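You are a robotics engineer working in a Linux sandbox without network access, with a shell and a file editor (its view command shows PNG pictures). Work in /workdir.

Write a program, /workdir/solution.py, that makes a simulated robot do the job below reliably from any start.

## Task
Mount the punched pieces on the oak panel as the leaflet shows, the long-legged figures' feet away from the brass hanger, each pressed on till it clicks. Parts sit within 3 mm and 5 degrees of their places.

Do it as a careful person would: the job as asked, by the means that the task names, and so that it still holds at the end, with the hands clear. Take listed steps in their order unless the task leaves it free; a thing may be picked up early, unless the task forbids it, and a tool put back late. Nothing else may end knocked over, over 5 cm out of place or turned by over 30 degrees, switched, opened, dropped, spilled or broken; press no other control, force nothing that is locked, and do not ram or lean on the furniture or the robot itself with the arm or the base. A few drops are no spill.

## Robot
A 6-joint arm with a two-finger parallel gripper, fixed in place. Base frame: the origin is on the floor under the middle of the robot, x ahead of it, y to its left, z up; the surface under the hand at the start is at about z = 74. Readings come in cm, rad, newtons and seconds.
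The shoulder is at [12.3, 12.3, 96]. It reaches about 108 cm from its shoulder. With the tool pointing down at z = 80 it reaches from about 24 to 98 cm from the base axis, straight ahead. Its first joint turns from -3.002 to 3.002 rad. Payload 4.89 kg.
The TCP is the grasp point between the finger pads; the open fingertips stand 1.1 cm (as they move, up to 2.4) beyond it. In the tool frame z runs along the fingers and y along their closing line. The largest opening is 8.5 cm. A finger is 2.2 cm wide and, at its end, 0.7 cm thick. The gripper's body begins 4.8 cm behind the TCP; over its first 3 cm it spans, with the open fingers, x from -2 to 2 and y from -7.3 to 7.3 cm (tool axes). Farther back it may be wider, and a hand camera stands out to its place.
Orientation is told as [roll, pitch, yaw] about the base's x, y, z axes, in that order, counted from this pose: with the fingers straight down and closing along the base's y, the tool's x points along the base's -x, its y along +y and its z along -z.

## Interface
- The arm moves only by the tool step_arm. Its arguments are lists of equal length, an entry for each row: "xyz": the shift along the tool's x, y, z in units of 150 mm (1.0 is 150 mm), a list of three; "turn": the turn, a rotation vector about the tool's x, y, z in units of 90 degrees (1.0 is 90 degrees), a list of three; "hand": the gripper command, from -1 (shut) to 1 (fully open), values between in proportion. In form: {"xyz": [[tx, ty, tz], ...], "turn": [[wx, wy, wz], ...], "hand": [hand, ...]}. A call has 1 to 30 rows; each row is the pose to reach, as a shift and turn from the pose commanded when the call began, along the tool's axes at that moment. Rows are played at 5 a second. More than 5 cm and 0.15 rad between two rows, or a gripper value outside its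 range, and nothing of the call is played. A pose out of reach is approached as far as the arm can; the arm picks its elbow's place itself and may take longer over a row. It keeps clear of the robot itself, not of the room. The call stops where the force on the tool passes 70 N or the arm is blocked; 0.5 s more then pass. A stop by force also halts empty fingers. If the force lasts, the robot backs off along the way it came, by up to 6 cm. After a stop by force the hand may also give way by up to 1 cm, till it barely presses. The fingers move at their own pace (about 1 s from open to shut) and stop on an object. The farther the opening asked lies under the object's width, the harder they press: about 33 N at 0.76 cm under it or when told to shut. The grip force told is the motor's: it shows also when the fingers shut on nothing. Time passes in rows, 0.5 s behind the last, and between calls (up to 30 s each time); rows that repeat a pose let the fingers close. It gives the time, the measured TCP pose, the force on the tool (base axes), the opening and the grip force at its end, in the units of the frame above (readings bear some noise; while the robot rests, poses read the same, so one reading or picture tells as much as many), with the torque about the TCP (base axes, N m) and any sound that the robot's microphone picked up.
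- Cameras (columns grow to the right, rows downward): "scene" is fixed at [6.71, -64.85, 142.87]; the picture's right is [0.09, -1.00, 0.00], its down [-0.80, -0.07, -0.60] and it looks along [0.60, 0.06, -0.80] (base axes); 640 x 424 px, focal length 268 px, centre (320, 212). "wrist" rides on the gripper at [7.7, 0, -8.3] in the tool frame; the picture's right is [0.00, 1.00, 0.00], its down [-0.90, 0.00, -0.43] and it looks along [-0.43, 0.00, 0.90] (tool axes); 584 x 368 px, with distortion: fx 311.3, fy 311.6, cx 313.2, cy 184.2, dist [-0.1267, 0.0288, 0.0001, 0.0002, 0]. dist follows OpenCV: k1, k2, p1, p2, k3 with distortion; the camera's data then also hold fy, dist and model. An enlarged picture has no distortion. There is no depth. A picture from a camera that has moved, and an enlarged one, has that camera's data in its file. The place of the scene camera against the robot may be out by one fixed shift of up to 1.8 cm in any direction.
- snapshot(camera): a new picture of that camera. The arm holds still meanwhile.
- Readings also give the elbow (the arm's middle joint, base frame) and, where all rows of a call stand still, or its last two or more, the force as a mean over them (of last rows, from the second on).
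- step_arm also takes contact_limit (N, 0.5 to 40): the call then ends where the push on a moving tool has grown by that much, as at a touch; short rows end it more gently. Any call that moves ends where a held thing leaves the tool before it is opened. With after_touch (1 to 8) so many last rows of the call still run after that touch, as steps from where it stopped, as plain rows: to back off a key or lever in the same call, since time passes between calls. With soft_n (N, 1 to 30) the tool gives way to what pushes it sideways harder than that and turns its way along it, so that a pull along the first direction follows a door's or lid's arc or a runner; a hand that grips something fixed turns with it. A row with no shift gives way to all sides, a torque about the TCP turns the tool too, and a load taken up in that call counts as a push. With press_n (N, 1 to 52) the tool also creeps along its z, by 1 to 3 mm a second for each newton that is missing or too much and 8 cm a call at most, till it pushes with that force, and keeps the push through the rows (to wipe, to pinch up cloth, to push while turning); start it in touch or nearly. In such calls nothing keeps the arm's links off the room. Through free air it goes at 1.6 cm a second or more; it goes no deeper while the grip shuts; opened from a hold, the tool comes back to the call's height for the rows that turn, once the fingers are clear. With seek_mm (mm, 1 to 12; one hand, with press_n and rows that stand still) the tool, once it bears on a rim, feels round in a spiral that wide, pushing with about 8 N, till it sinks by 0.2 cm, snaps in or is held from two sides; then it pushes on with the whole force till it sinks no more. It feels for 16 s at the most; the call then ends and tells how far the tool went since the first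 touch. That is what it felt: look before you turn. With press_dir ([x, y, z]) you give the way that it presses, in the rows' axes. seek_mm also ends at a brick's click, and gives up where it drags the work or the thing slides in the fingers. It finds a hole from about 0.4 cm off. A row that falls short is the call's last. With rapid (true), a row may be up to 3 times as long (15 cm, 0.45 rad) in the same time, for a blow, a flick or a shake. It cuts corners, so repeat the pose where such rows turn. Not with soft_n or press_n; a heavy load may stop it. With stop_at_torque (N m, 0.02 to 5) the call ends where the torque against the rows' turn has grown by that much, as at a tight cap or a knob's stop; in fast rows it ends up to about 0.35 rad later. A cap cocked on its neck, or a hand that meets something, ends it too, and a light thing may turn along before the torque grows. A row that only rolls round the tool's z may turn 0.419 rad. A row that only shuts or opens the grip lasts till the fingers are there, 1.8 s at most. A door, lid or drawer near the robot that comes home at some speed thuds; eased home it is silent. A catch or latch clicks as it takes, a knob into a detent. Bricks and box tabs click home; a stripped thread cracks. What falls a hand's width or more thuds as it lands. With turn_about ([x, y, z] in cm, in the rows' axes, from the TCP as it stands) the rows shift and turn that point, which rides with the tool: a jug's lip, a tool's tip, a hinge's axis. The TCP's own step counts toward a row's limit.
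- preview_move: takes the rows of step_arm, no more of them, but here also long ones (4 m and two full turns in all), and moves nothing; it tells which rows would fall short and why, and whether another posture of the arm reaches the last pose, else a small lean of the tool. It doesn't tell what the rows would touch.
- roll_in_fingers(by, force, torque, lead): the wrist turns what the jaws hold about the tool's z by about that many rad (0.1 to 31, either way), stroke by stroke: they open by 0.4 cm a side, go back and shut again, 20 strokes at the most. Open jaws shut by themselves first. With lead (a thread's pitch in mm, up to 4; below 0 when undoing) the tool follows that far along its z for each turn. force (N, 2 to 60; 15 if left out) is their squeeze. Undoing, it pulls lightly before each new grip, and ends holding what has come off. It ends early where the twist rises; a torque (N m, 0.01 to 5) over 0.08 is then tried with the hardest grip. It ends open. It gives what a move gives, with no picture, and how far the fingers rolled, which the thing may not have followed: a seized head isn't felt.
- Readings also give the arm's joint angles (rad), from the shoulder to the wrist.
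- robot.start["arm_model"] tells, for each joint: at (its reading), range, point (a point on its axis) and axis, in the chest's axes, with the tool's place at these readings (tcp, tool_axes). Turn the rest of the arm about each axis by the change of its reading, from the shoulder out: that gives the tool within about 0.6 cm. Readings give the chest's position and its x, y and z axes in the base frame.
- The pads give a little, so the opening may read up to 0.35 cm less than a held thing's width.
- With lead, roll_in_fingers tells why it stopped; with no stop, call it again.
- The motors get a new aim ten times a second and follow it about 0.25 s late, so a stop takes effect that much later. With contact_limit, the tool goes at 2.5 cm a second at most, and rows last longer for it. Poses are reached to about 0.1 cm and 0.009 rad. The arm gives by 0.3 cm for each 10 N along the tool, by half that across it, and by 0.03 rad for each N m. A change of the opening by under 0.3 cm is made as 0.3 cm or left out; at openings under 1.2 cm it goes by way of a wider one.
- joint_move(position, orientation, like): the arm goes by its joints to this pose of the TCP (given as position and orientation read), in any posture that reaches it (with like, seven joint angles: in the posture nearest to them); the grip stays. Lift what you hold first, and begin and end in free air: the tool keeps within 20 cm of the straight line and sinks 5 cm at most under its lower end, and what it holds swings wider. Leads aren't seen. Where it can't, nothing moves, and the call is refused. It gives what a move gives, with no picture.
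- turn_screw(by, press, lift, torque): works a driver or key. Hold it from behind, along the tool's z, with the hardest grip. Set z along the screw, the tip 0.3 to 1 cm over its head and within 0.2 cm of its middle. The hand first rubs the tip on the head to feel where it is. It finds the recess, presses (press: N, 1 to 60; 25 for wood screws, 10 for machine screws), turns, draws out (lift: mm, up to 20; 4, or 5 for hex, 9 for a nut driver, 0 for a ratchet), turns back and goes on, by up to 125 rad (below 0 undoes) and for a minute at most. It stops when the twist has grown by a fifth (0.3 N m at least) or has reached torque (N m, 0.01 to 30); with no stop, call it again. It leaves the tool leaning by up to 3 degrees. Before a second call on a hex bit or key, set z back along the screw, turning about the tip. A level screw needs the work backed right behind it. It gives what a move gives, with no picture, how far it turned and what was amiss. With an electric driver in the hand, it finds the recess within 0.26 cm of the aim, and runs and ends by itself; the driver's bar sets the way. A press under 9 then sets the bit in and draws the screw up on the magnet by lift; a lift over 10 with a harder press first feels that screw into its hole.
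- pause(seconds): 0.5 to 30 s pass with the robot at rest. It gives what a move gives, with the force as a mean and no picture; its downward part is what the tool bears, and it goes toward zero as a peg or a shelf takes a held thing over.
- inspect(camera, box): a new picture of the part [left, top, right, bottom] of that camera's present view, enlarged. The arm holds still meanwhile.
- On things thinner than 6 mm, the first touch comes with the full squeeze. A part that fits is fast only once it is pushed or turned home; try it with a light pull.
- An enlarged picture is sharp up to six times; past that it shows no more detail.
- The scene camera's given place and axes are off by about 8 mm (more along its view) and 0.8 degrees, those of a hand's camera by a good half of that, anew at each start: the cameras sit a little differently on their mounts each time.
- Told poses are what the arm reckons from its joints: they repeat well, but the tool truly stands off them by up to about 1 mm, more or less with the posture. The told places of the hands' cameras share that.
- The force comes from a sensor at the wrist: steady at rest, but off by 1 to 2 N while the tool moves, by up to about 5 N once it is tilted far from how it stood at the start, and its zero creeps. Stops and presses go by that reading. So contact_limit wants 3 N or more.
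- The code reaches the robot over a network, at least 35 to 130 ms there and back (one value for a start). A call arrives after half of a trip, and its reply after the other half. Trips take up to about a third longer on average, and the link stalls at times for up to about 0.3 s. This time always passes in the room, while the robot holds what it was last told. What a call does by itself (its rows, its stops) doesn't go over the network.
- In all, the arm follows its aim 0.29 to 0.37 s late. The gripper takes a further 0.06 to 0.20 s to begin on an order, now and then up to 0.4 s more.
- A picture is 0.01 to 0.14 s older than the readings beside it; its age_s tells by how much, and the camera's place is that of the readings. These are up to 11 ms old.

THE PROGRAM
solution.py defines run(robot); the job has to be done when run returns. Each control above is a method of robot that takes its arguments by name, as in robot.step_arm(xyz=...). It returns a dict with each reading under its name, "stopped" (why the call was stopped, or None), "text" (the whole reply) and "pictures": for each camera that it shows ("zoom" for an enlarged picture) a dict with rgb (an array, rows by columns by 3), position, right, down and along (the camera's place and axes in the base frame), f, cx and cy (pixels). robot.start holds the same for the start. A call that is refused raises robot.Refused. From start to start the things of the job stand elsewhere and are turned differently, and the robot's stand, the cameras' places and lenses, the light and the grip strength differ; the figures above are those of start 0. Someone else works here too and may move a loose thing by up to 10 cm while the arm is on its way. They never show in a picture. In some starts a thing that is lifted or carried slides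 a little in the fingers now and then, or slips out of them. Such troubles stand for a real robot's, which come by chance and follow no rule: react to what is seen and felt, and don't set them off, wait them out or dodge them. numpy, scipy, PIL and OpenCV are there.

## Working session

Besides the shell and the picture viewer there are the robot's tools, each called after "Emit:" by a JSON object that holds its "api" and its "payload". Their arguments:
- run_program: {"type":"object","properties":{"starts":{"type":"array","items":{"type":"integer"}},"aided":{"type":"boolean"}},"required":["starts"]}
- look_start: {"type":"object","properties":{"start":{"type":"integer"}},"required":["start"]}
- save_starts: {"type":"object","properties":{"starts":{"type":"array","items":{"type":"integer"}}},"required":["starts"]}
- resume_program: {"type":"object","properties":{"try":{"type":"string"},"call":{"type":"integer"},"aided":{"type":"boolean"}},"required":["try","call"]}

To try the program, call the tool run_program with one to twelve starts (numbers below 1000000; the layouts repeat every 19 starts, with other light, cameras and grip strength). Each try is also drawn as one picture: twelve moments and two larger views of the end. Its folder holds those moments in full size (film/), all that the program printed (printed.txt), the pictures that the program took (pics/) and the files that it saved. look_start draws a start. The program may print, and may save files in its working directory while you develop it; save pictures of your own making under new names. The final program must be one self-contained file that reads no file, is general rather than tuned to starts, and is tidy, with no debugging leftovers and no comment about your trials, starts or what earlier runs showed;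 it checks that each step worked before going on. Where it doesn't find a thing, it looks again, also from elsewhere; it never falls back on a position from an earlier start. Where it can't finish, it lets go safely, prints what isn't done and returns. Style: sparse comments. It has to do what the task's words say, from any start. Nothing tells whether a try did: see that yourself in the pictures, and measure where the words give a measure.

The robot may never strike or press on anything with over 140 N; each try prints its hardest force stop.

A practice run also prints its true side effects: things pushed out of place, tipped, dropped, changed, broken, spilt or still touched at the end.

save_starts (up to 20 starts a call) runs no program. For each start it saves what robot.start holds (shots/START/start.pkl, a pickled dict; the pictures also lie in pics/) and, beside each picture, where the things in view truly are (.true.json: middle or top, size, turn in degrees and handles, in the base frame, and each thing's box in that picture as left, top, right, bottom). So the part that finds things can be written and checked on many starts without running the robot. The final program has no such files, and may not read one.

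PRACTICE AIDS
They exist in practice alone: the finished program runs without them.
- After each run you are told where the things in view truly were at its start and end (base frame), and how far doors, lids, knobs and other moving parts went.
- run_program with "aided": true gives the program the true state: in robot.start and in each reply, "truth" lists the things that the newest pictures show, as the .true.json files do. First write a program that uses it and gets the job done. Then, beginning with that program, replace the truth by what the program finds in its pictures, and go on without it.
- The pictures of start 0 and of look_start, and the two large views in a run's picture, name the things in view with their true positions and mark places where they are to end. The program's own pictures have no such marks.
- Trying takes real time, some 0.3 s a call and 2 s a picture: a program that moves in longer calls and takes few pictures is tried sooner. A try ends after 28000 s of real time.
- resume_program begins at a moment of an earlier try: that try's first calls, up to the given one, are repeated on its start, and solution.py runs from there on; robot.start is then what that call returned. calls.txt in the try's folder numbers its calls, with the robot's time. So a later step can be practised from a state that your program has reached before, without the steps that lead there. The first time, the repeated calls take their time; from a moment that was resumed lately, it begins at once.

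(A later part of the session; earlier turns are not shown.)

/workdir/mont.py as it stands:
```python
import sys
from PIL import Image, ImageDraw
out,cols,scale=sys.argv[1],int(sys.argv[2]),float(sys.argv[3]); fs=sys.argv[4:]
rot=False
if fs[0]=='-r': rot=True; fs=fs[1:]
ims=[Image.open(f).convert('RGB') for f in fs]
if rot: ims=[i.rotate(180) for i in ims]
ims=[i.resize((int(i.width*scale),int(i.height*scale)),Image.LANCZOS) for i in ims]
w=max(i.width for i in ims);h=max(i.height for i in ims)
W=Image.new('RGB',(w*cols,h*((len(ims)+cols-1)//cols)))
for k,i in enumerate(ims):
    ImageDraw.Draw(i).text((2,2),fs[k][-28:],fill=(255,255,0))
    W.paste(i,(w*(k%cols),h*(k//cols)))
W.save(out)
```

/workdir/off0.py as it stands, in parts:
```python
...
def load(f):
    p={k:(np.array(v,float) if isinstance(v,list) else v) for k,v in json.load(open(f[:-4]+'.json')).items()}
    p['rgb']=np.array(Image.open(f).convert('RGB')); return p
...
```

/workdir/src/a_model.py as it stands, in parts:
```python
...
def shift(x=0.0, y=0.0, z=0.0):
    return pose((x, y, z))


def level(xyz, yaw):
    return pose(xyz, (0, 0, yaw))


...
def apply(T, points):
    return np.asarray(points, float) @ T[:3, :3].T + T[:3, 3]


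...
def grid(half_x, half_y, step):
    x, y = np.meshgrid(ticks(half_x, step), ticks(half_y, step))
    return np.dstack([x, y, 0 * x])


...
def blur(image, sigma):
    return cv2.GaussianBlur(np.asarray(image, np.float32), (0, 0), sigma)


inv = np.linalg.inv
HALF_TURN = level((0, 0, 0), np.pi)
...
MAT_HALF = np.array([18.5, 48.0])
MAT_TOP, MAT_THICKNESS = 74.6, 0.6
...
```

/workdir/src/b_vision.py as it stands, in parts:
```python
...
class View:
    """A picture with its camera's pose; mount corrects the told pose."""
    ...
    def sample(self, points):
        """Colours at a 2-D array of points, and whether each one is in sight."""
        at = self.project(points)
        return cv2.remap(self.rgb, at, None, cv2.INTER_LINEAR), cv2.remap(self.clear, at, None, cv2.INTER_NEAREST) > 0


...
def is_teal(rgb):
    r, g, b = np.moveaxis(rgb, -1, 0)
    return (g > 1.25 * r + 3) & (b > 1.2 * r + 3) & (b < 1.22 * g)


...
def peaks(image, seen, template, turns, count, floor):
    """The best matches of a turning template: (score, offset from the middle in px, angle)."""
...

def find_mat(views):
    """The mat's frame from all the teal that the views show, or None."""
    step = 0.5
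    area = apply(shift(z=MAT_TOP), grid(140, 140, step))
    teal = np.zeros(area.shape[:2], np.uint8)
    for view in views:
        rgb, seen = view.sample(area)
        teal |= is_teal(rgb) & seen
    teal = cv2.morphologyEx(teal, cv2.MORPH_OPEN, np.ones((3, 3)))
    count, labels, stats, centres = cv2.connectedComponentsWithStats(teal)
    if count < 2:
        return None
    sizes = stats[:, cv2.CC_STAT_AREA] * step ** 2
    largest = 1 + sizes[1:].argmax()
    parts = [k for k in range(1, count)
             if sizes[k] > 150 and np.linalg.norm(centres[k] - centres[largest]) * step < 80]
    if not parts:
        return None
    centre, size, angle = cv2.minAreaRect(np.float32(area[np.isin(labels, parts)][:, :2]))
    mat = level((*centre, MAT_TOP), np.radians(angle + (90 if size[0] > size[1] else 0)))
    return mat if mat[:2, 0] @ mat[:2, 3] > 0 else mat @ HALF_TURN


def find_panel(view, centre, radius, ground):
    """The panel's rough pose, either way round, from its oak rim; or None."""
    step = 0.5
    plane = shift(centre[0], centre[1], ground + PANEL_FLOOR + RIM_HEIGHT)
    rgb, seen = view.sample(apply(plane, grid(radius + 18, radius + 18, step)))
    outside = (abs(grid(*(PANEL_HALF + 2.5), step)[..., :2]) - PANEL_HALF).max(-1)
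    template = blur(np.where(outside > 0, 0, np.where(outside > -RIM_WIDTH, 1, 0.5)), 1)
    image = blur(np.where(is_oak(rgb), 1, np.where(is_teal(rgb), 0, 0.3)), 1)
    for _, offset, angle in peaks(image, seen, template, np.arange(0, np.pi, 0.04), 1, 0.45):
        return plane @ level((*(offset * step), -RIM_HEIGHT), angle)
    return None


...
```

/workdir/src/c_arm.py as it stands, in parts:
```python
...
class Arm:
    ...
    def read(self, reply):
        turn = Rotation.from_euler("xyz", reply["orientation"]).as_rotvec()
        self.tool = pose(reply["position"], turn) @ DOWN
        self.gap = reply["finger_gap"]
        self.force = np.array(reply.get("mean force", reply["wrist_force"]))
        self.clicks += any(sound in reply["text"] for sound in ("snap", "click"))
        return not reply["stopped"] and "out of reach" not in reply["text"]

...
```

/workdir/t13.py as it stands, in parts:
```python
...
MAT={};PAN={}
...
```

```bash
cd /workdir && cat src/c_arm.py && wc -l src/*.py && sed -n 1,330p src/d_job.py
```

```text
# ---------------------------------------------------------------- moving

class Failed(Exception):
    pass


class Arm:
    SHOULDER = np.array([6.0, 0.0, 96.0])
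    SIDESTEP, STRETCH, WRIST, HAND = 13.4, 81.0, 10.0, 24.2
    TWIST_LIMIT, HEADING_LIMIT = 3.02, 1.83
    GIVE = 0.028

    def __init__(self, robot):
        self.robot = robot
        self.opening = 8.5
        self.clicks = 0
        self.read(robot.start)

    def read(self, reply):
        turn = Rotation.from_euler("xyz", reply["orientation"]).as_rotvec()
        self.tool = pose(reply["position"], turn) @ DOWN
        self.gap = reply["finger_gap"]
        self.force = np.array(reply.get("mean force", reply["wrist_force"]))
        self.clicks += any(sound in reply["text"] for sound in ("snap", "click"))
        return not reply["stopped"] and "out of reach" not in reply["text"]

    def heading(self, point):
        x, y = point[:2] - self.SHOULDER[:2]
        return np.arctan2(y, x) - np.arcsin(min(1, self.SIDESTEP / np.hypot(x, y)))

    def twist(self, tool):
        """How far the last joint is turned from the middle of its range."""
        heading = self.heading(apply(tool, (0, 0, -self.HAND)))
        x, y = np.array([-np.sin(heading), np.cos(heading)]) @ tool[:2, :2]
        return np.arctan2(-x, y)

    def reaches(self, tool):
        """Whether the pose is within the arm's length and joint ranges, and clear of the robot's body."""
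        wrist = apply(tool, (0, 0, -self.HAND))
        heading = self.heading(wrist)
        plane = level(self.SHOULDER, heading)
        out, _, up = apply(inv(plane), wrist)
        lean = np.arctan2(tool[:3, 2] @ plane[:3, 0], -tool[2, 2])
        span = np.hypot(out - self.WRIST * np.cos(lean), up - self.WRIST * np.sin(lean))
        nearest = np.interp(up, (5, 25), (24, 15)) + abs(lean) * np.interp(up, (0, 8), (18, 3))
        return (out > nearest and span < self.STRETCH and abs(heading) < self.HEADING_LIMIT
                and abs(self.twist(tool)) < self.TWIST_LIMIT)

    def play(self, path, **options):
        """Runs through the poses; False if the arm was stopped or fell short."""
        for start in range(0, len(path), 30):
            rows = [inv(self.tool) @ T for T in path[start:start + 30]]
            reply = self.robot.step_arm(xyz=[(row[:3, 3] / 15).tolist() for row in rows],
                                        turn=[(turn_of(row) / (np.pi / 2)).tolist() for row in rows],
                                        hand=[float(np.clip(self.opening / 4.25 - 1, -1, 1))] * len(rows), **options)
            if not self.read(reply):
                return False
        return True

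    def line(self, start, goal, step=3.5):
        """Poses along a straight line that keep the last joint within its range."""
        def parts(tool):
            upright = tool @ DOWN
            yaw = self.heading(apply(tool, (0, 0, -self.HAND))) + self.twist(tool)
            return np.r_[tool[:3, 3], turn_of(upright @ level((0, 0, 0), -yaw)), yaw]

        a, b = parts(start), parts(goal)
        rows = 1 + int(max(np.linalg.norm((b - a)[:3]) / step, np.linalg.norm((b - a)[3:]) / 0.125))
        return [pose(v[:3], v[3:6]) @ level((0, 0, 0), v[6]) @ DOWN for v in np.linspace(a, b, rows + 1)[1:]]

    def move(self, *goals, step=3.5, rest=2):
        path = []
        for start, goal in zip((self.tool,) + goals, goals):
            path += self.line(start, goal, step)
        return self.play(path + path[-1:] * rest)

    def travel(self, goal, height):
        """Goes to the goal, crossing over at no less than the height."""
        def raised(tool):
            return [shift(z=height - tool[2, 3]) @ tool] if tool[2, 3] < height - 0.3 else []
        return self.move(*raised(self.tool), *raised(goal), goal)

    def settle(self, goal):
        for _ in range(4):
            error = inv(self.tool) @ goal
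            if abs(error[:2, 3]).max() < 0.06 and abs(turn_of(error)[2]) < 0.0055:
                break
            self.move(goal, rest=1)

    def feel(self, goal, limit, step=0.4):
        """Goes slowly toward the goal; False if it touches something first."""
        return self.play(self.line(self.tool, goal, step), contact_limit=limit)

    def press(self, force, rows, **options):
        return self.play([self.tool] * rows, press_n=force, press_dir=(-self.tool[2, :3]).tolist(), **options)

    def ease(self):
        """Takes back the push that the arm's give has stored."""
        if self.force[2] > 4:
            self.move(shift(z=self.GIVE * self.force[2]) @ self.tool, rest=0)

    def grip(self, opening, rows=4):
        self.opening = opening
        self.play([self.tool] * rows)


  227 src/a_model.py
  399 src/b_vision.py
  106 src/c_arm.py
  557 src/d_job.py
   32 src/dev.py
   38 src/x1.py
   89 src/x_job.py
   25 src/xd.py
   17 src/xp.py
   17 src/xr.py
   19 src/xr_.py
 1526 total
# ---------------------------------------------------------------- the job

HOVER = 4.2
SLANT, MAX_LEAN = np.pi / 4, 0.95


class Job:
    def __init__(self, robot):
        self.robot = robot
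        self.arm = Arm(robot)
        self.mount = np.eye(4)
        self.ground = MAT_TOP
        self.mat = self.panel = None
        self.loose = []
        self.mounted = []
        self.held = None
        self.setbacks = []

    # -------- looking

    def look(self):
        view = View(self.robot.snapshot(camera="wrist")["pictures"]["wrist"], self.mount)
        for corners in hand_boxes(self.arm.gap):
            view.cover(apply(self.arm.tool, corners))
        return view

    def look_at(self, spot, distance, twist=0.0, lean=0.25):
        point = np.r_[spot[:2], self.ground + 2]
        back = DOWN @ shift(*-(CAMERA + SIGHT * distance))
        for pitch in np.arange(lean, -0.7, -0.05):
            tool = level(point, self.arm.heading(point)) @ pitched(pitch) @ level((0, 0, 0), twist) @ back
            if self.arm.reaches(tool) and self.intrusion(tool, 8.5) == 0:
                if not self.held:
                    self.arm.opening = 8.5
                self.arm.travel(tool, self.ceiling() + 2)
                break
        return self.look()

    def find_workplace(self):
        """Finds the mat and the panel roughly, by the fixed camera or else by the hand's."""
        def views():
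            yield View(self.robot.start["pictures"]["scene"])
            for angle in (-0.4, -1.0, 0.2, 0.8, -1.5):
                self.arm.travel(level((0, 0, 115), angle) @ shift(50) @ DOWN, 115)
                yield View(self.robot.snapshot(camera="scene")["pictures"]["scene"])
                yield self.look()

        seen = []
        for view in views():
            seen.append(view)
            self.mat = find_mat(seen)
            if self.mat is not None:
                self.panel = find_panel(view, self.mat[:2, 3], 30, self.ground)
                if self.panel is not None:
                    return
        raise Failed("the mat with the oak panel was not found")

    def locate_panel(self):
        """Finds the panel anew from above, with its hanger."""
        near = level(self.panel[:3, 3], self.arm.heading(self.panel[:3, 3]))
        for x, y, twist in ((0, 0, 0), (6, 0, 0), (0, 10, 0.8), (0, -10, -0.8), (-8, 0, 0), (0, 22, 0), (0, -22, 0)):
            view = self.look_at(apply(near, (x + 6 * bool(self.held), y, 0)), 33, twist, 0.4)
            if self.held:
                view.cover(apply(self.arm.tool @ self.held[1], self.held[0].corners(0.2)))
            rough = find_panel(view, apply(near, (x, y, 0)), 16, self.ground)
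            if rough is None:
                continue
            panel, _, support = fit_panel([view], rough, [], self.mount, (1.5, 0.8, 0.4))
            side = hanger_side(view, panel)
            print("locate", fmt(rough), fmt(panel), support, side)  #D
            if support >= 6 and abs(side) > 0.25:
                self.panel = panel if side > 0 else panel @ HALF_TURN
                return view
        raise Failed("the oak panel with its hanger was not found")

    def calibrate(self):
        """Measures the camera's mount and the panel together, from several sides."""
        for _ in range(3):
            views = [self.locate_panel()]
            views += [self.look_at(self.panel[:2, 3], 21, twist, lean)
                      for twist, lean in ((1.6, 0), (0, -0.1), (-1.6, 0))]
            panel, mount, support = fit_panel(views, self.panel, [], self.mount, (1.5, 0.8, 0.35), calibrate=True)
            print("calibrate", fmt(panel), fmt(mount), support)  #D
            if support >= 12:
                self.panel, self.mount, self.ground = panel, mount, panel[2, 3] - PANEL_FLOOR
                return views[0]
        raise Failed("the panel could not be measured")

    def note_pieces(self, view, kinds, centre, radius):
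        def same(kind, A, B):
            return clearance(A[:3, 3], B, box(*np.outer((kind.length, kind.width, 2), (-0.7, 0.7)))) < 0

        for kind in kinds:
            for T, quality in find_pieces(view, kind, centre, radius, self.ground):
                if any(k is kind and same(kind, T, self.panel @ place) for k, place in self.mounted):
                    continue
                twins = [p for p in self.loose if p.kind is kind and same(kind, T, p.pose)]
                if not twins:
                    self.loose.append(Piece(kind, T, quality))
                elif quality > twins[0].quality:
                    twins[0].pose, twins[0].quality = T, quality

    def survey(self, first):
        """Looks over the whole mat for the pieces and for the mat's own edges."""
        views = [first]
        self.note_pieces(first, KINDS, self.panel[:2, 3], 24)
        for y in (-20, -38, 20, 38):
            spot = apply(self.mat, (-1, y, 0))
            views.append(self.look_at(spot, 35))
            self.note_pieces(views[-1], KINDS, spot, 25)
        mat = find_mat(views)
        print("mat", fmt(self.mat), fmt(mat))  #D
        if mat is not None and apart(mat, self.mat) < 8:
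            self.mat = mat
        for p in self.loose: print("loose", p.kind.name, fmt(p.pose), round(p.quality, 2))  #D

    def without_known(self, view):
        for kind, T in self.pieces():
            view.cover(apply(T, kind.corners(0.25)))
        return view

    def examine(self, kind, stray):
        """Looks at a dark thing from three sides, and notes it if it is a piece, however it lies."""
        views = [self.look_at(stray[:3, 3], 26, twist, 0.0) for twist in (-2.1, 0, 2.1)]
        for view in views:
            self.note_pieces(view, KINDS, stray[:3, 3], 8)
        views = [self.without_known(view) for view in views]
        sightings = [(apart(T, stray), T, view) for view in views for T in find_strays(view, kind, self.mat)]
        for distance, T, view in sorted(sightings, key=lambda sighting: sighting[0])[:3]:
            sight = view.camera[:3, 3] - T[:3, 3]
            rests = [(z, rolled(a)) for z in (0, 2.2) for a in (0, np.pi / 2)]
            rests.append(((kind.length - kind.width) / 2, pitched(np.pi / 2)))
            guesses = [shift(*sight * z / sight[2]) @ T @ turn @ inv(kind.middle) for z, turn in rests]
            found = fit_outline(views, kind, guesses, (1, 1, 1, 0.2, 0.2, 0.2)) if distance < 10 else None
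            if found is not None and -1.5 < apply(found, kind.corners())[:, 2].min() - self.ground < 5.5:
                self.loose.append(Piece(kind, face_about(views, kind, found), 2.0))
                return

    def search(self, kind, near):
        """The next loose piece of this kind. If one is missing, looks around near and then all over the mat."""
        def known():
            return [p for p in self.loose if p.kind is kind]

        def missing():
            return len(known()) < len(self.vacant(kind))

        spots = [(apply(self.mat, (x, y, 0)), twist)
                 for x, twist in ((0, 0.0), (13, 0.0), (-13, 0.7)) for y in ticks(44, 22)]
        spots.sort(key=lambda spot: np.linalg.norm(spot[0][:2] - near[:2]))
        examined = []
        for spot, twist in [(near, 0.0)] + spots:
            if not missing():
                break
            view = self.look_at(spot, 30, twist)
            self.note_pieces(view, [kind], spot, 24)
            for stray in find_strays(self.without_known(view), kind, self.mat):
                if missing() and all(apart(stray, other) > 3 for other in examined):
                    print("stray", fmt(stray))  #D
                    examined.append(stray)
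                    self.examine(kind, stray)
            for p in known(): print("known", fmt(p.pose), round(p.quality, 2))  #D
        if not known():
            raise Failed(f"a {kind.name} was not found")
        return max(known(), key=lambda p: p.quality + 2 * self.over_panel(kind, p.pose))

    # -------- planning

    def over_panel(self, kind, T):
        return (abs(apply(inv(self.panel) @ T, kind.face(0.5))[..., :2]) < PANEL_HALF).all(-1).any()

    def vacant(self, kind):
        return [place for place in kind.places if not any(place is taken for _, taken in self.mounted)]

    def pieces(self):
        return [(kind, self.panel @ place) for kind, place in self.mounted] + [(p.kind, p.pose) for p in self.loose]

    def obstacles(self):
        x, y = PANEL_HALF
        boxes = [box((-x, x), (-y, y), (-9, RIM_HEIGHT)), box((x, x + 2.3), (-1.6, 1.6), (-9, 0))]
        return [(self.panel, corners) for corners in boxes] + [(T, kind.corners()) for kind, T in self.pieces()]

    def ceiling(self):
        """A height at which the empty hand passes over everything."""
        return 6 + max([self.ground + 4] + [apply(T, kind.corners())[:, 2].max() for kind, T in self.pieces()])

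    def intrusion(self, tool, gap):
        """How far the hand reaches into the room behind the mat where the leaflet leans."""
        x, y, z = apply(inv(self.mat) @ tool, hand_outline(gap)).T
        return max(0.0, np.minimum(x - MAT_HALF[0] - 2 - 0.5 * np.minimum(z, 27), np.minimum(36 - abs(y), 29 - z)).max())

    def seats(self, kind, in_hand):
        """The vacant places that the arm can serve with this hold: [(place, the piece's pose on the panel)]."""
        def fits(target):
            tool = self.panel @ target @ inv(in_hand)
            return (self.arm.reaches(shift(z=HOVER) @ tool) and self.intrusion(tool, kind.width) == 0
                    and abs(self.arm.twist(tool)) < self.arm.TWIST_LIMIT - 0.03)

        return [(place, target) for place in self.vacant(kind)
                for target in ([place] if kind.directed else [place, place @ HALF_TURN]) if fits(target)]

    def crowding(self, tool, gap, things):
        """A cost for how closely the hand comes to things, and to poses in which it has failed."""
        points = apply(tool, hand_outline(gap))
        gaps = [clearance(points, *thing).min() for thing in things if apart(thing[0], tool) < 32]
        gaps.append(points[:, 2].min() - self.ground + MAT_THICKNESS)
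        failures = sum(np.exp(-(apart(tool, P) / 3) ** 2 - (angle_between(tool, P) / 0.25) ** 2) for P in self.setbacks)
        return sum(8 * max(0, 0.2 - gap) for gap in gaps) + 3 * self.intrusion(tool, gap) + failures ** 2

    def room(self, kind, T, things):
        """How far a piece in this pose would be from the nearest thing, seen from above."""
        points = apply(T @ kind.middle, kind.face(0.5, 0.4).reshape(-1, 3))
        return min(clearance(points * (1, 1, 0) + (0, 0, apply(frame, corners)[:, 2].mean()), frame, corners).min()
                   for frame, corners in things)

    def plan_grasp(self, kind, T):
        """The best (tool pose in the piece's frame, opening).

        A piece that lies face up is taken upright if possible. Any other is taken at a slant, so that it
        can be stood on its end, and from there be laid on its back.
        """
        arm, things = self.arm, self.obstacles()
        face_up, standing = tilt_of(T) < 0.8, abs(T[2, 0]) > 0.8
        # A border is held off its middle, so that the camera sees one of its ends.
        usual = 1.8 if kind.length > 15 and face_up else 0.0
        offsets = (1.8, 2.8, 3.8, 5.5, 7) if usual else (0, -1, 1, -2, 2, -3, 3)
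        slanting = [(SLANT, 0, 0, 0)]
        upright = [(0, 0, skew, short) for short in (0, 0.4) for skew in (0, -0.07, 0.07, -0.14, 0.14)]
        leaning = [(pitch, roll, 0, 0) for pitch in ticks(0.8, 0.1) for roll in ticks(0.45, 0.05)]
        best = (np.inf, None, None)
        for styles in (upright, leaning) if face_up else (slanting, upright, leaning):
            for quarter, flip, offset, style in itertools.product(range(1 if face_up else 4), (0, np.pi), offsets, styles):
                cost = 0.25 * (offset - usual) ** 2
                cost += 2 * (standing and quarter > 0) if styles is slanting else np.abs(style) @ (4, 12, 8, 4)
                if cost > best[0]:
                    continue
                hold, opening = kind.hold(quarter, flip, offset, *style)
                tool = T @ hold
                if tilt_of(tool @ DOWN) > MAX_LEAN or not all(
                        arm.reaches(P) for P in (shift(z=6) @ tool, tool, tool @ shift(z=-7))):
                    continue
                cost += self.crowding(tool, opening, things) + 0.3 * abs(arm.twist(tool))
                if cost < best[0] and face_up and (
                        styles is leaning or not self.seats(kind, inv(kind.hold(0, flip, offset)[0]))):
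                    cost += 3
                if cost < best[0]:
                    best = (cost, hold, opening)
                    _why = np.round((cost, quarter, flip, offset, *style, self.intrusion(tool, opening)), 2)  #D
            if best[0] < (4 if face_up else 1.5):
                break
        if best[1] is None:
            raise Failed(f"a {kind.name} lies out of reach")
        print("plan", *_why)  #D
        return best[1:]

    def free_spot(self, kind, in_hand):
        """A pose on the mat for the held piece, face up if the hold allows, from which it can be taken again."""
        arm, things = self.arm, self.obstacles()
        turns = [np.eye(4), pitched(np.pi / 2), pitched(-np.pi / 2)] + [rolled(q * np.pi / 2) for q in (1, 2, 3)]
        rest = min(turns, key=lambda turn: max(tilt_of(turn @ inv(in_hand) @ DOWN), MAX_LEAN)) @ inv(kind.middle)
        rest = shift(z=self.ground - MAT_TOP - apply(rest, kind.corners())[:, 2].min()) @ rest
        face_up = tilt_of(rest) < 0.1
        quarter = max(range(4), key=lambda q: round((rest @ kind.side(q)[0])[2, 2]))
        again = [kind.hold(quarter, flip, pitch=0 if face_up else SLANT) for flip in (0, np.pi)]
        again = [(hold, opening) for hold, opening in again if tilt_of(rest @ hold @ DOWN) < MAX_LEAN]

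        def handling(tool, gap):
            near = all(arm.reaches(shift(z=z) @ tool) for z in (0, 9)) and abs(arm.twist(tool)) < 2.9
            return self.crowding(tool, gap, things) if near else np.inf

        best = (np.inf, None)
        for x, y, yaw in itertools.product(ticks(14, 2), ticks(42, 2), np.arange(8) * np.pi / 4):
            T = self.mat @ level((x, y, 0), yaw) @ rest
            tool = T @ inv(in_hand)
            edge = (MAT_HALF - abs(apply(inv(self.mat) @ T, kind.corners())[:, :2])).min()
            cost = 0.03 * apart(tool, arm.tool) + 0.3 * abs(arm.twist(tool) - arm.twist(arm.tool))
            cost += 0.2 * max(0, 8 - edge) + (kind.directed and face_up) * 2 * abs(abs(arm.twist(T @ DOWN)) - 1.2)
            if edge < 0.5 or cost > best[0]:
                continue
            room = self.room(kind, T, things)
            cost += 3 * max(0, 3 - room)
            if room < 0.3 or cost > best[0]:
                continue
            cost += handling(tool, arm.gap + 0.8) + min(handling(T @ hold, opening) for hold, opening in again)
            if cost < best[0]:
                best = (cost, T)
        if best[1] is None:
            raise Failed(f"there is no room on the mat for a {kind.name}")
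        print("lay", fmt(best[1]), round(best[0], 2))  #D
        return best[1]

    # -------- handling

    def holding(self):
        return self.held is not None and self.arm.gap > self.held[0].span(self.held[1]) - 0.5

    def let_go(self):
        arm = self.arm
        arm.ease()
        arm.grip(max(arm.gap, self.held[0].span(self.held[1])) + 0.8, 2)
        arm.move(arm.tool @ shift(z=-3), shift(z=4) @ arm.tool @ shift(z=-3))
        self.held = None

    def sight(self, kind, T):
        """The exact pose of a piece that is expected at T, from close by; None if it is not there."""
        view = self.look()
        eye = apply(inv(T), view.camera[:3, 3])
        if eye[2] > 0.25 * np.linalg.norm(eye):
            guesses = [T @ level((0, 0, 0), a) for a in ticks(0.1, 0.05)]
            seen, match, share = track_either_way(view, kind, guesses, (kind.length / 3, 1.2))
            print("see", fmt(seen), round(match, 3), round(share, 2))  #D
            if match > 0.88 and share > 0.6:
                return seen
        if tilt_of(T) > 0.3:
            return fit_outline([self.without_known(view)], kind, [T], (0.7, 0.7, 0.03, 0.01, 0.01, 0.1))
        return None

    def drag_clear(self, kind, T):
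        """Draws a hemmed-in piece into the open with the fingertips on its top."""
        arm, things = self.arm, self.obstacles()
        top = max((T @ kind.side(quarter)[0] for quarter in range(4)), key=lambda side: side[2, 2])
        ways = [shift(3 * np.cos(a), 3 * np.sin(a)) for a in yaw_of(top) + np.arange(8) * np.pi / 4]
        way = max(ways, key=lambda way: self.room(kind, way @ T, things) - 0.1 * apart(way @ T, self.mat))
        tools = [level(top[:3, 3] + 0.15 * way[:3, 3], yaw_of(top) + a) @ shift(z=fingertip(2)) @ DOWN
                 for a in (np.pi / 2, -np.pi / 2)]
        tool = min(tools, key=lambda P: abs(arm.twist(P)))
        print("drag", fmt(way))  #D
        arm.opening = 2.0
        arm.travel(shift(z=3) @ tool, self.ceiling())
        if not arm.feel(shift(z=-1) @ tool, 4, 0.25):
            arm.press(6, 3)
```

```bash
cd /workdir && sed -n 330,560p src/d_job.py; cat src/xd.py; cat src/dev.py
```

```text
            arm.press(6, 3)
            arm.feel(way @ arm.tool, 7, 0.3)
        arm.move(shift(z=6) @ arm.tool)

    def pick(self, piece):
        """Takes up a loose piece; False if it is not there any more or does not stay in the fingers."""
        arm, kind, T = self.arm, piece.kind, piece.pose
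        ceiling = self.ceiling()
        self.loose.remove(piece)
        planned = None
        for _ in range(6):
            if planned is None:
                hold, arm.opening = self.plan_grasp(kind, T)
                planned, height = T, 7.0
                arrived = arm.travel(T @ hold @ shift(z=-height), ceiling)
            else:
                height = 3.2
                arrived = arm.move(T @ hold @ shift(z=-height))
            T = self.sight(kind, T) if arrived else None
            if T is None:
                break
            if apart(T, planned) > 0.7 or T[:3, 0] @ planned[:3, 0] < 0.98 or not arm.reaches(T @ hold):
                planned = None
            elif height < 7:
                if self.grasp(kind, T, hold):
                    return True
                break
        self.setbacks.append(piece.pose @ hold)
        return False

    def grasp(self, kind, T, hold):
        arm = self.arm
        if not arm.feel(T @ hold, 5) and (inv(arm.tool) @ T @ hold)[2, 3] > 0.4:
            arm.move(arm.tool @ shift(z=-4))
            if abs(T[2, 0]) < 0.8:
                self.drag_clear(kind, T)
            return False
        if 0.17 < abs(hold[2, 1]) < 0.985 and arm.force[2] < 5:
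            # Leaning sideways, the upper finger gets a hold only with the lower one right down on the mat.
            arm.feel(shift(z=-0.4) @ arm.tool, 3, 0.1)
        arm.grip(kind.span(hold) - 1, 3)
        self.held = (kind, inv(arm.tool) @ T)
        if not self.holding() or arm.gap > kind.span(hold) + 0.5:
            self.let_go()
            return False
        return True

    def measure_hold(self, view):
        """Sees how the piece sits in the fingers now."""
        kind, in_hand = self.held
        tool = self.arm.tool
        slope = np.arctan2(-in_hand[0, 2], -in_hand[2, 2])
        way = np.eye(4) if in_hand[0, 0] < 0 else HALF_TURN
        pinch = apply(inv(in_hand), (0, 0, fingertip(kind.width)))
        guesses = [tool @ in_hand] + [
            tool @ shift(z=fingertip(kind.width)) @ pitched(slope + a) @ DOWN @ way @ shift(-pinch[0], 0, z - pinch[2])
            for a in ticks(0.42, 0.06) for z in ticks(0.9, 0.3)]
        T, match, share = track_piece(view, kind, guesses, (0.8 if kind.length > 15 else 2.2, 0.2))
        print("held", fmt(DOWN @ inv(tool) @ T), "was", fmt(DOWN @ in_hand), round(match, 3), round(share, 2))  #D
        if match < 0.82:
            return False
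        self.held = (kind, inv(tool) @ T)
        view.cover(apply(T, kind.corners(0.1)))
        return True

    def carry(self, T):
        """Brings the held piece to the height of passage over pose T."""
        kind, in_hand = self.held

        def passing(tool):
            return shift(z=self.panel[2, 3] + HOVER - apply(tool @ in_hand, kind.corners())[:, 2].min()) @ tool

        goal = passing(T @ inv(in_hand))
        return self.arm.travel(goal, max(goal[2, 3], passing(self.arm.tool)[2, 3])) and self.holding()

    def set_down(self):
        """Sets the held piece on a free part of the mat, to take it afresh from there."""
        arm, kind = self.arm, self.held[0]
        for _ in range(6):
            T = self.free_spot(*self.held)
            if self.carry(T):
                break
            if not self.holding():
                return
            self.setbacks += [T @ inv(self.held[1])] * 2
        else:
            raise Failed(f"a {kind.name} could not be carried on")
        if tilt_of(T) < 0.1:
            self.measure_hold(self.look())
        tool = T @ inv(self.held[1])
        if arm.feel(shift(z=0.8) @ tool, 4):
            arm.feel(shift(z=-1) @ tool, 4, 0.15)
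        if self.holding():
            self.let_go()
            self.loose.append(Piece(kind, T, 2.0))

    def press_home(self, forces):
        arm = self.arm
        for force in forces:
            if not arm.clicks:
                arm.press(force, 8)
        return arm.clicks > 0

    def insert(self):
        """Sets the held piece on its pegs and presses it on; gives its seat, or None if it is not on."""
        arm, kind = self.arm, self.held[0]
        chosen, misses = None, 0
        for _ in range(8):
            seats = self.seats(*self.held)
            if not seats:
                return None
            if chosen is None or not any(np.allclose(chosen[1], target) for _, target in seats):
                chosen = min(seats, key=lambda seat: 0.02 * apart(self.panel @ seat[1], arm.tool) + abs(
                    arm.twist(self.panel @ seat[1] @ inv(self.held[1])) - arm.twist(arm.tool)))
            target = chosen[1]
            if not self.carry(self.panel @ target):
                return None
            view = self.look()
            if not self.measure_hold(view) or not self.hold_is_fit():
                return None
            panel, _, support = fit_panel([view], self.panel, self.mounted, self.mount, (0.6, 0.35))
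            print("panel", fmt(inv(self.panel) @ panel), support)  #D
            if support < 4 or apart(panel, self.panel) > 0.6:
                self.locate_panel()
                continue
            self.panel = panel
            seat = panel @ target @ inv(self.held[1])
            if apart(seat, arm.tool) > 0.1 or angle_between(seat, arm.tool) > 0.015:
                arm.move(shift(z=HOVER - 0.3) @ seat, rest=1)
            arm.clicks = 0
            if arm.feel(shift(z=1.0) @ seat, 4):
                arm.settle(shift(z=1.0) @ seat)
                print("near", fmt(inv(panel @ target) @ arm.tool @ self.held[1]))  #D
                arm.feel(shift(z=-0.2) @ seat, 4, 0.12)
            if not self.holding():
                return None
            print("touch", fmt(inv(panel @ target) @ arm.tool @ self.held[1]))  #D
            if misses > 2 and 0.47 < arm.tool[2, 3] - seat[2, 3] < 0.9:
                arm.press(12, 4, seek_mm=3)
            if arm.clicks or arm.tool[2, 3] - seat[2, 3] <= 0.47:
                self.press_home((22, 28))
                self.let_go()
                return chosen
            arm.move(shift(z=HOVER) @ seat)
            misses += 1
            if misses == 5:
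                break
        return None

    def hold_is_fit(self):
        """Whether the fingers sit so that the piece can go onto its pegs between its neighbours."""
        kind, in_hand = self.held
        tips = apply(inv(in_hand), box((-1.1, 1.1), (0,), (fingertip(kind.width),)))
        return (tilt_of(DOWN @ in_hand) < 0.25 and abs(tips[:, 0].mean()) < kind.peg + 0.3
                and 0.3 < -tips[:, 2].min() < kind.grip_depth + 0.45)

    def seated(self, kind, target):
        """The piece's pose against its place, as seen now; None if it does not lie there."""
        T, match, _ = track_piece(self.look(), kind, [self.panel @ target], (0.6, 0.4))
        error = inv(self.panel @ target) @ T
        print("seated", fmt(error), round(match, 3), self.arm.clicks)  #D
        return error if match > 0.8 and np.hypot(*error[:2, 3]) < 0.3 and abs(yaw_of(error)) < 0.07 else None

    def finish(self, kind, place, target):
        """Checks the piece on its place and, if it has not clicked, presses on it with the fingertips."""
        arm = self.arm
        error = self.seated(kind, target)
        if error is None and arm.clicks:
            self.locate_panel()
            error = self.seated(kind, target)
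        if error is not None and not arm.clicks:
            arm.opening = 0.0
            for x in (0, -kind.peg, kind.peg):
                tool = self.panel @ target @ shift(x, 0, fingertip(0)) @ DOWN
                tool = min((tool, tool @ HALF_TURN), key=lambda P: abs(arm.twist(P) - 0.3 * arm.twist(arm.tool)))
                arm.travel(shift(z=3) @ tool, tool[2, 3] + 3)
                arm.feel(shift(z=-0.2) @ tool, 4, 0.3)
                self.press_home((32,))
                arm.move(shift(z=7) @ tool)
                if arm.clicks:
                    break
            arm.grip(kind.width + 1)
            error = self.seated(kind, target)
        if error is not None and (arm.clicks or error[2, 3] < 0.08):
            self.mounted.append((kind, place))
            return True
        return False

    def mount_one(self, kind):
        last_seen, self.setbacks = self.arm.tool, []
        for _ in range(24):
            print("=====", kind.name, len(self.mounted))  #D
            piece = self.search(kind, last_seen[:3, 3])
            last_seen = piece.pose
            if not self.pick(piece):
                continue
            seat = self.insert() if tilt_of(DOWN @ self.held[1]) < 0.05 else None
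            if seat and self.finish(kind, *seat):
                return
            if self.holding():
                self.set_down()
            self.held, last_seen = None, self.arm.tool
        raise Failed(f"a {kind.name} did not go on in several tries")

    def work(self):
        self.find_workplace()
        self.survey(self.calibrate())
        for kind in KINDS:
            while self.vacant(kind):
                self.mount_one(kind)

    def withdraw(self):
        arm = self.arm
        if self.holding():
            arm.feel(shift(z=self.ground - arm.tool[2, 3]) @ arm.tool, 4)
            self.let_go()
        arm.move(shift(z=max(0, self.ground + 20 - arm.tool[2, 3])) @ arm.tool)


def run(robot):
    job = Job(robot)
    try:
        job.work()
    except (Failed, robot.Refused) as trouble:
        print(f"Stopped: {trouble}.")
    job.withdraw()
    missing = [f"{len(job.vacant(kind))} x {kind.name}" for kind in KINDS if job.vacant(kind)]
    print(f"Not mounted: {', '.join(missing)}." if missing else "All twelve pieces are mounted.")

# practice only: lets go of the piece on the way now and then, to exercise the recovery
_carry=Job.carry
_rng=None
def _drop_carry(self,T):
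    global _rng
    if _rng is None: _rng=np.random.default_rng(int(abs(self.mount[0,3])*1e5)); self.dropped=[]
    arm=self.arm; kind,in_hand=self.held
    if self.over_panel(kind,T) and apart(T,arm.tool)>5 and len(self.mounted) not in self.dropped:
        self.dropped.append(len(self.mounted))
        if _rng.random()<0.55:
            goal=T@inv(in_hand); f=_rng.uniform(.15,1.0)
            up=shift(z=self.panel[2,3]+HOVER+kind.height-T[2,3])@goal
            start=shift(z=up[2,3]-arm.tool[2,3])@arm.tool
            path=arm.line(start,up,1.0); at=path[int(f*len(path))]
            if self.intrusion(at@rolled(.8),5)+self.intrusion(at@rolled(-.8),5)==0:
                roll=_rng.choice((-1,1))*_rng.uniform(.3,.95)
                at=shift(z=1.5*abs(roll))@at@rolled(roll)
            if arm.reaches(at):
                arm.move(start,at)
                print('DROP',round(f,2),fmt(at@in_hand))
                arm.grip(8.5,3); arm.move(shift(z=3)@at); arm.grip(1.3,3)
                return False
    return _carry(self,T)
Job.carry=_drop_carry


import time as _time, pickle as _pickle
class _Log:
    def __init__(s, r): s.r=r; s.start=r.start; s.Refused=r.Refused; s.n=0; s.pics=[]; s.last=r.start
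    def __getattr__(s, name):
        def call(**kw):
            d=getattr(s.r,name)(**kw); s.n+=1
            if 'position' in d:
                s.last=d
                opts={k:v for k,v in kw.items() if k not in('xyz','turn','hand')}
                known=('clock','position','orientation','wrist_force','mean force','torque','finger_','joint','elbow','chest')
                extra=[l.replace('the force on the tool changed by as much as was asked; the commanded pose now lies on the row\'s line, as far along as the tool got','touch') for l in d['text'].split('\n') if not l.startswith(known)]
                print(f"  #{s.n} t{d['clock']} n{len(kw.get('xyz',[]))} {opts or ''} p{d['position']} o{d['orientation']} F{d.get('mean force',d['wrist_force'])} T{d['torque']} g{d['finger_gap']}/{d['finger_force']}",*extra)
            else:
                print(f'  #{s.n} {name} pic{len(s.pics)}'); s.pics.append((s.n,list(d['pictures'].values())[0],s.last['position'],s.last['orientation'],s.last['finger_gap'],d.get('truth')))
            return d
        return call
np.set_printoptions(precision=2,suppress=True,linewidth=200)
def fmt(T): return None if T is None else f"{T[:3,3]} yaw{np.degrees(yaw_of(T)):.1f} rp{np.degrees(turn_of(level((0,0,0),-yaw_of(T))@T))[:2]}"
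_run=run
def run(robot):
    r=_Log(robot); t=_time.time()
    import io,contextlib
    buf=io.StringIO()
    try:
        with contextlib.redirect_stdout(buf): _run(r)
    finally:
        txt=buf.getvalue(); open('log.txt','w').write(txt)
        print(*[l for l in txt.split('\n') if l.startswith(('Stopped','Not mounted','All twelve'))],'tries',txt.count('====='),'snaps',txt.count('heard: snap'),'lay',txt.count('\nlay'))
        print('real',round(_time.time()-t),'cpu',round(_time.process_time()),'pics',len(r.pics))
        _pickle.dump([(n,{k:v for k,v in p.items() if k!='rgb'},*rest) for n,p,*rest in r.pics],open('pics.pkl','wb'))
```

```bash
cd /workdir && cat t13.py off.py ed.py pk.py odd.py mkres.py; nproc
```

```text
exec(open('off.py').read())
import os
MAT={};PAN={}
S=sorted(map(int,os.listdir('shots')))
for s in S:
    for c in ('scene','wrist'):
        for t in json.load(open(f'shots/{s}/pics/000_{c}.true.json'))['things']:
            if t['name'].startswith('teal'): MAT[s%19]=t['centre']
            if t['name']=='oak panel': PAN[s%19]=t['centre']
if __name__=='__main__':
  bad=[]
  for s in S:
    d=pickle.load(open(f'shots/{s}/start.pkl','rb')); v=View(d['pictures']['scene'])
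    m=find_mat([v]); p=None if m is None else find_panel(v,m[:2,3],30,74.6)
    e=None if m is None else apply(inv(level(MAT[s%19],-np.pi/4)),m[:3,3])[:2]
    pe=None if p is None else np.linalg.norm(p[:2,3]-PAN[s%19][:2])
    if m is None or p is None or abs(e).max()>3 or pe>4 or abs(np.degrees(yaw_of(m))+45)>2: print(s,fmt(m),e,pe,d['pictures']['scene']['position']); bad.append(s)
  os.system('python3 mont.py pics/v.png 3 1 '+' '.join(f'shots/{s}/pics/000_scene.png' for s in bad[:9]))
import pickle,json,time,sys,io,contextlib
exec(''.join(open(f'src/{n}.py').read() for n in ('a_model','b_vision','c_arm','d_job')))
np.set_printoptions(precision=2,suppress=True,linewidth=200)
def fmt(T): return None if T is None else f"{T[:3,3]} yaw{np.degrees(yaw_of(T)):.1f} rp{np.degrees(turn_of(level((0,0,0),-yaw_of(T))@T))[:2]}"
def truth_pose(t,k): return level([*t['centre'][:2],t['centre'][2]+k.height/2],np.radians(t['yaw']+(0 if k.length>10 else 90)))
def job_for(s):
    d=pickle.load(open(f'shots/{s}/start.pkl','rb'))
    T=json.load(open(f'shots/{s}/pics/000_scene.true.json'))['things']
    W=json.load(open(f'shots/{s}/pics/000_wrist.true.json'))['things']
    T+=[w for w in W if not any(t['centre']==w['centre'] for t in T)]
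    class R: start=d
    j=Job(R); j.mat=find_mat([View(d['pictures']['scene'])])
    p=[t for t in T if t['name']=='oak panel'][0]
    j.panel=level([*p['centre'][:2],76.2],np.radians(p['yaw']+90))@shift(-1.15)
    for k in KINDS:
        for t in T:
            if t['name']==k.name:
                j.loose.append(Piece(k,truth_pose(t,k),1)); j.loose[-1].t=t
    return j
import glob
from PIL import Image
def run_views(run,start,cal=None):
    d=f'runs/{run:03d}_start{start}'
    fs=[f for f in sorted(glob.glob(d+'/pics/*.png')) if '/000_' not in f]
    P=pickle.load(open(d+'/pics.pkl','rb'))
    import re
    l=[l for l in open(f'runs/{cal or run:03d}_start{start}/log.txt') if l.startswith('calibrate')][-1]
    v=[float(x) for x in re.findall(r'-?\d+\.?\d*',l)]
    mount=level(v[6:9],np.radians(v[9]))@pose(turn=np.radians([v[10],v[11],0]))
    panel=level(v[0:3],np.radians(v[3]))
    def get(i):
        n,p,pos,ori,gap,tr=P[i]
        p=dict(p,rgb=np.array(Image.open(fs[i]).convert('RGB')))
        tool=pose(pos,Rotation.from_euler('xyz',ori).as_rotvec())@DOWN
        view=View(p,mount)
        for c in hand_boxes(gap): view.cover(apply(tool,c))
        return view,tool,gap,tr
    return get,panel,mount
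def sub(f,*pairs):
    s=open(f).read()
    for a,b in zip(pairs[::2],pairs[1::2]):
        assert s.count(a)==1,(s.count(a),a)
        s=s.replace(a,b)
    open(f,'w').write(s)
import sys,glob,subprocess
out=[]
for a in sys.argv[1:]:
    if '_' in a:
        run,_,st=a.partition('_')
        d=glob.glob(f'runs/{int(run):03d}_start{st or "*"}')[0]
        fs=[f for f in sorted(glob.glob(d+'/pics/*.png')) if '/000_' not in f]
    else: out.append(fs[int(a)])
subprocess.run(['python3','mont.py','pics/v.png',str(min(3,len(out)) if len(out)!=4 else 2),'1']+out)
import sys,re,glob
# print the attempts that were not a plain pick and mount
verbose='-v' in sys.argv
for a in sys.argv[1:]:
  if a=='-v': continue
  run,_,st=a.partition('_')
  for d in sorted(glob.glob(f'runs/{int(run):03d}_start{st or "*"}')):
    t=open(d+'/log.txt').read().split('===== '); print('#####',d)
    for b in t[1:]:
        L=b.strip().split('\n'); k=[l.split()[0] for l in L[1:] if not l.startswith('  #') and not l.startswith('All')]
        if k!=['plan','see','see','held','panel','near','touch','seated'] or 'snap' not in b:
            print('=====',L[0],L[2].split()[0] if len(L)>2 else '')
            for l in L[1:]:
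                if l.startswith('  #'):
                    if verbose or ('stopped' in l and 'touch' not in l) or 'out of reach' in l or 'thud' in l: print(re.sub(r' T\[.*?\]|, .press_dir.*?\]','',l)[:175])
                elif not l.startswith(('near','panel')) or verbose: print(l[:130])
exec(open('off.py').read())
import re,subprocess
run,st,n,count=map(int,sys.argv[1:5])
get,panel,mount=run_views(run,st)
l=[l for l in open(f'runs/{run:03d}_start{st}/log.txt') if l.startswith('mat')][0]
v=[float(x) for x in re.findall(r'-?\d+\.?\d*',l)]
R=dict(mount=mount.tolist(),panel=panel.tolist(),mat=level(v[6:9],np.radians(v[9])).tolist(),n=n,count=count)
open('src/xr_.py','w').write(f'\nRESUME={R}\n'+open(sys.argv[5] if len(sys.argv)>5 else 'src/xr.py').read())
subprocess.run('sh build.sh src/xr_.py',shell=True)
2
```

```bash
cd /workdir && cat > t14.py <<'E'
exec(open('t13.py').read().split("if __name__")[0])
out=[]
for s in map(int,sys.argv[1:]):
    d=pickle.load(open(f'shots/{s}/start.pkl','rb')); v=View(d['pictures']['scene'])
    area=apply(shift(40,-40,MAT_TOP),grid(90,90,.5))
    rgb,seen=v.sample(area); t=is_teal(rgb)&seen
    im=rgb.copy(); im[t]=im[t]*.5+(127,0,127)
    out.append(np.uint8(im))
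    inner=(abs(apply(inv(level(MAT[s%19],-np.pi/4)),area))[...,:2]<MAT_HALF).all(-1)
    print(s,np.median(rgb[t&inner],0),np.median(rgb[t&~inner],0),(t&~inner).sum()/4,MAT[s%19])
while len(out)%3: out.append(out[0]*0)
Image.fromarray(np.vstack([np.hstack(out[i:i+3]) for i in range(0,len(out),3)])).save('pics/v.png')
E
python3 t14.py 20 21 40 46 61 65 77 78 79
```

```text
20 [ 76.08 135.48 137.72] [112.28 155.03 181.88] 476.75 [46.2, -22.3, 74.3]
21 [ 64.9  106.59 105.87] [ 91.18 121.62 141.  ] 297.25 [57.0, -18.9, 74.3]
40 [ 68.98 113.8  116.99] [106.56 144.78 174.59] 355.0 [57.0, -18.9, 74.3]
46 [ 59.6  101.73 100.26] [104.   141.13 161.73] 902.0 [63.8, -32.9, 74.3]
61 [ 57.63  98.42 103.84] [ 83.74 124.07 135.69] 402.0 [46.7, -21.3, 74.3]
65 [ 82.16 134.72 130.47] [ 92.99 128.54 144.53] 798.75 [63.8, -32.9, 74.3]
77 [ 70.36 119.66 116.31] [ 93.59 126.8  146.2 ] 331.25 [46.2, -22.3, 74.3]
78 [ 75.91 124.86 122.66] [104.37 141.   161.1 ] 373.25 [57.0, -18.9, 74.3]
79 [ 82.02 146.16 147.17] [136.14 183.25 212.37] 2699.25 [46.7, -35.4, 74.3]
```

View /workdir/pics/v.png

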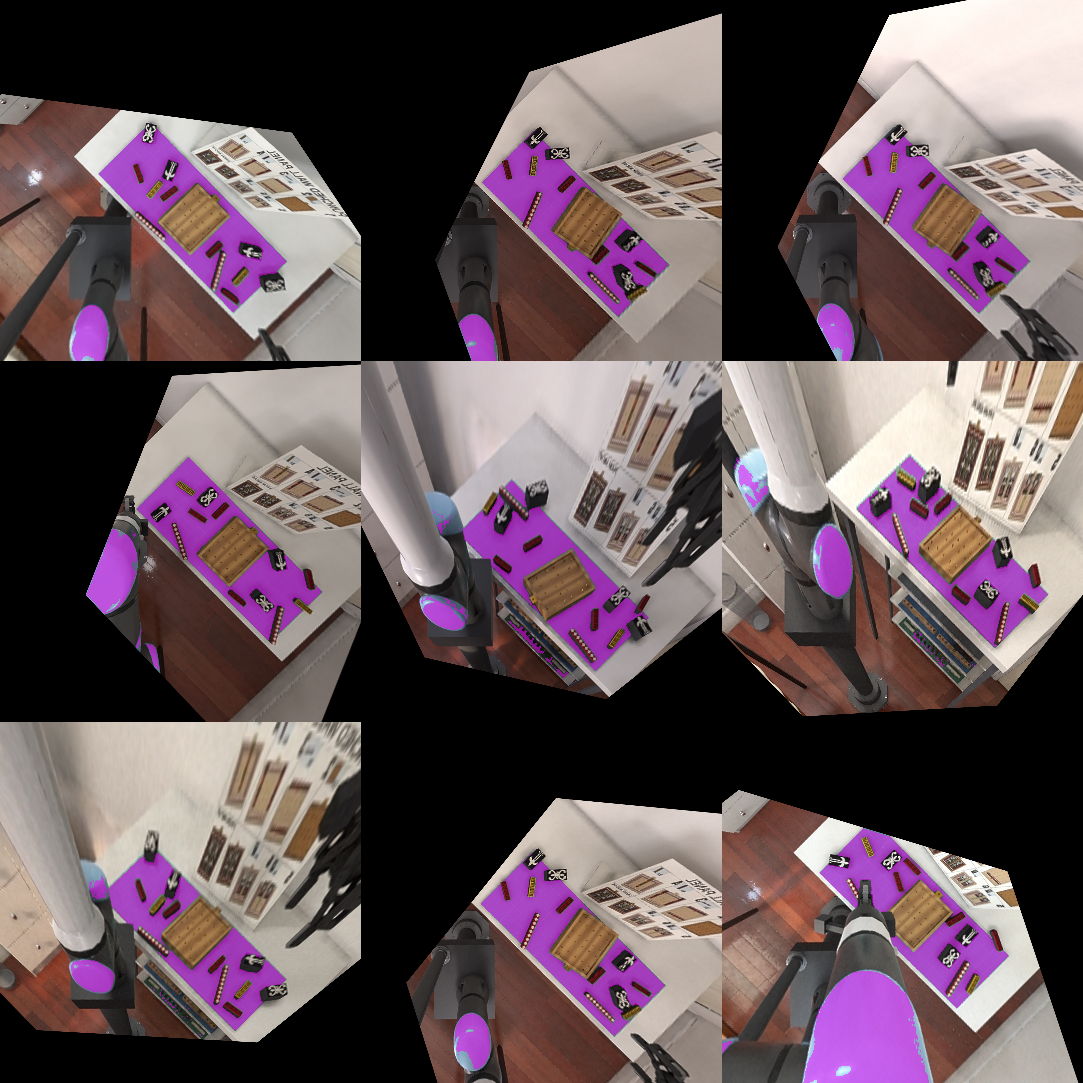

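```bash
cd /workdir && python3 - <<'E'
import re
s=open('src/b_vision.py').read()
a=s.index('def find_mat(views):'); b=s.index('def find_panel(')
s=s[:a]+'''def find_mat(views):
    """The mat's frame, from where the views show its green teal; or None."""
    area = apply(shift(z=MAT_TOP), grid(140, 140, 0.5))
    green, weight = np.zeros((2,) + area.shape[:2])
    for view in views:
        rgb, seen = view.sample(area)
        r, g, b = np.moveaxis(blur(rgb, 1), -1, 0)
        green += seen & (g > 1.42 * r + 3) & (abs(b - g) < 0.35 * (g - r))
        weight += seen & (g < 1.2 * r) & (r < 1.3 * b) & (g > 90)
    weight += green
    template = blur((abs(grid(*(MAT_HALF + 4), 1.0)[..., :2]) < MAT_HALF).all(-1), 0.7)
    image = blur((green + 0.05) / (weight + 0.1), 1.4)[::2, ::2]
    for _, offset, angle in peaks(image, True, template, np.arange(0, np.pi, 0.02), 1, 0.4):
        mat = level((*offset, MAT_TOP), angle)
        return mat if mat[:2, 0] @ mat[:2, 3] > 0 else mat @ HALF_TURN
    return None


'''+s[b:]
open('src/b_vision.py','w').write(s)
E
sed -i 's/    for _, offset, angle in peaks(image, True, template, np.arange(0, np.pi, 0.02), 1, 0.4):/&\n        print("matscore", round(_, 2))  #D/' src/b_vision.py
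time python3 t13.py > t13.out; grep matscore t13.out | sort | uniq -c | head -40; grep -v matscore t13.out
```

```text
      1 matscore 0.57
      1 matscore 0.61
      2 matscore 0.63
      1 matscore 0.64
      4 matscore 0.65
      5 matscore 0.66
      3 matscore 0.67
      8 matscore 0.68
      1 matscore 0.69
      7 matscore 0.7
     11 matscore 0.71
     10 matscore 0.72
      9 matscore 0.73
      1 matscore 0.74
      8 matscore 0.75
      3 matscore 0.76
      3 matscore 0.77
      1 matscore 0.79
18 [ 57.  -25.   74.6] yaw-44.8 rp[0. 0.] [-0.42  3.54] 2.0 [ 40.08 -64.01 126.48]
24 [ 54.  -29.   74.6] yaw-45.9 rp[0. 0.] [0.57 3.54] 2.080865204668485 [ 21.74 -63.59 126.69]
31 [ 66.  -22.   74.6] yaw-44.8 rp[0. 0.] [-0.85  3.11] 1.1401754250991365 [ 39.91 -49.01 126.49]
35 [ 52.  -36.   74.6] yaw-45.9 rp[0. 0.] [ 4.1 -1.7] 2.9614185789921685 [ 39.45 -63.91 142.58]
44 [ 46.  -39.   74.6] yaw-44.8 rp[0. 0.] [ 2.05 -3.04] 2.3600847442411874 [ 39.65  62.49 143.86]
46 [ 65.  -36.   74.6] yaw-44.8 rp[0. 0.] [ 3.04 -1.34] 1.9416487838947596 [ 23.18 -64.54 142.61]
56 [-122.   -93.    74.6] yaw180.0 rp[0. 0.] [ -78.91 -171.12] 217.44252114064534 [ 39.34 -49.28 126.48]
60 [122.   94.   74.6] yaw0.0 rp[0. 0.] [-38.25 144.74] 169.59634430022365 [ 22.34 -63.9  142.55]
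63 [  93.  -123.    74.6] yaw-90.6 rp[0. 0.] [ 94.68 -29.2 ] 121.63765864237934 [  6.38 -63.87 126.93]
69 [ 66.  -22.   74.6] yaw-44.8 rp[0. 0.] [-0.85  3.11] 1.2649110640673507 [ 40.81 -63.98 126.62]
70 [-93.  122.   74.6] yaw90.5 rp[0. 0.] [-215.1   -7.5] 178.04047292680391 [ 39.73 -63.48 142.76]
real	3m10.638s
user	3m3.016s
sys	0m1.146s
```

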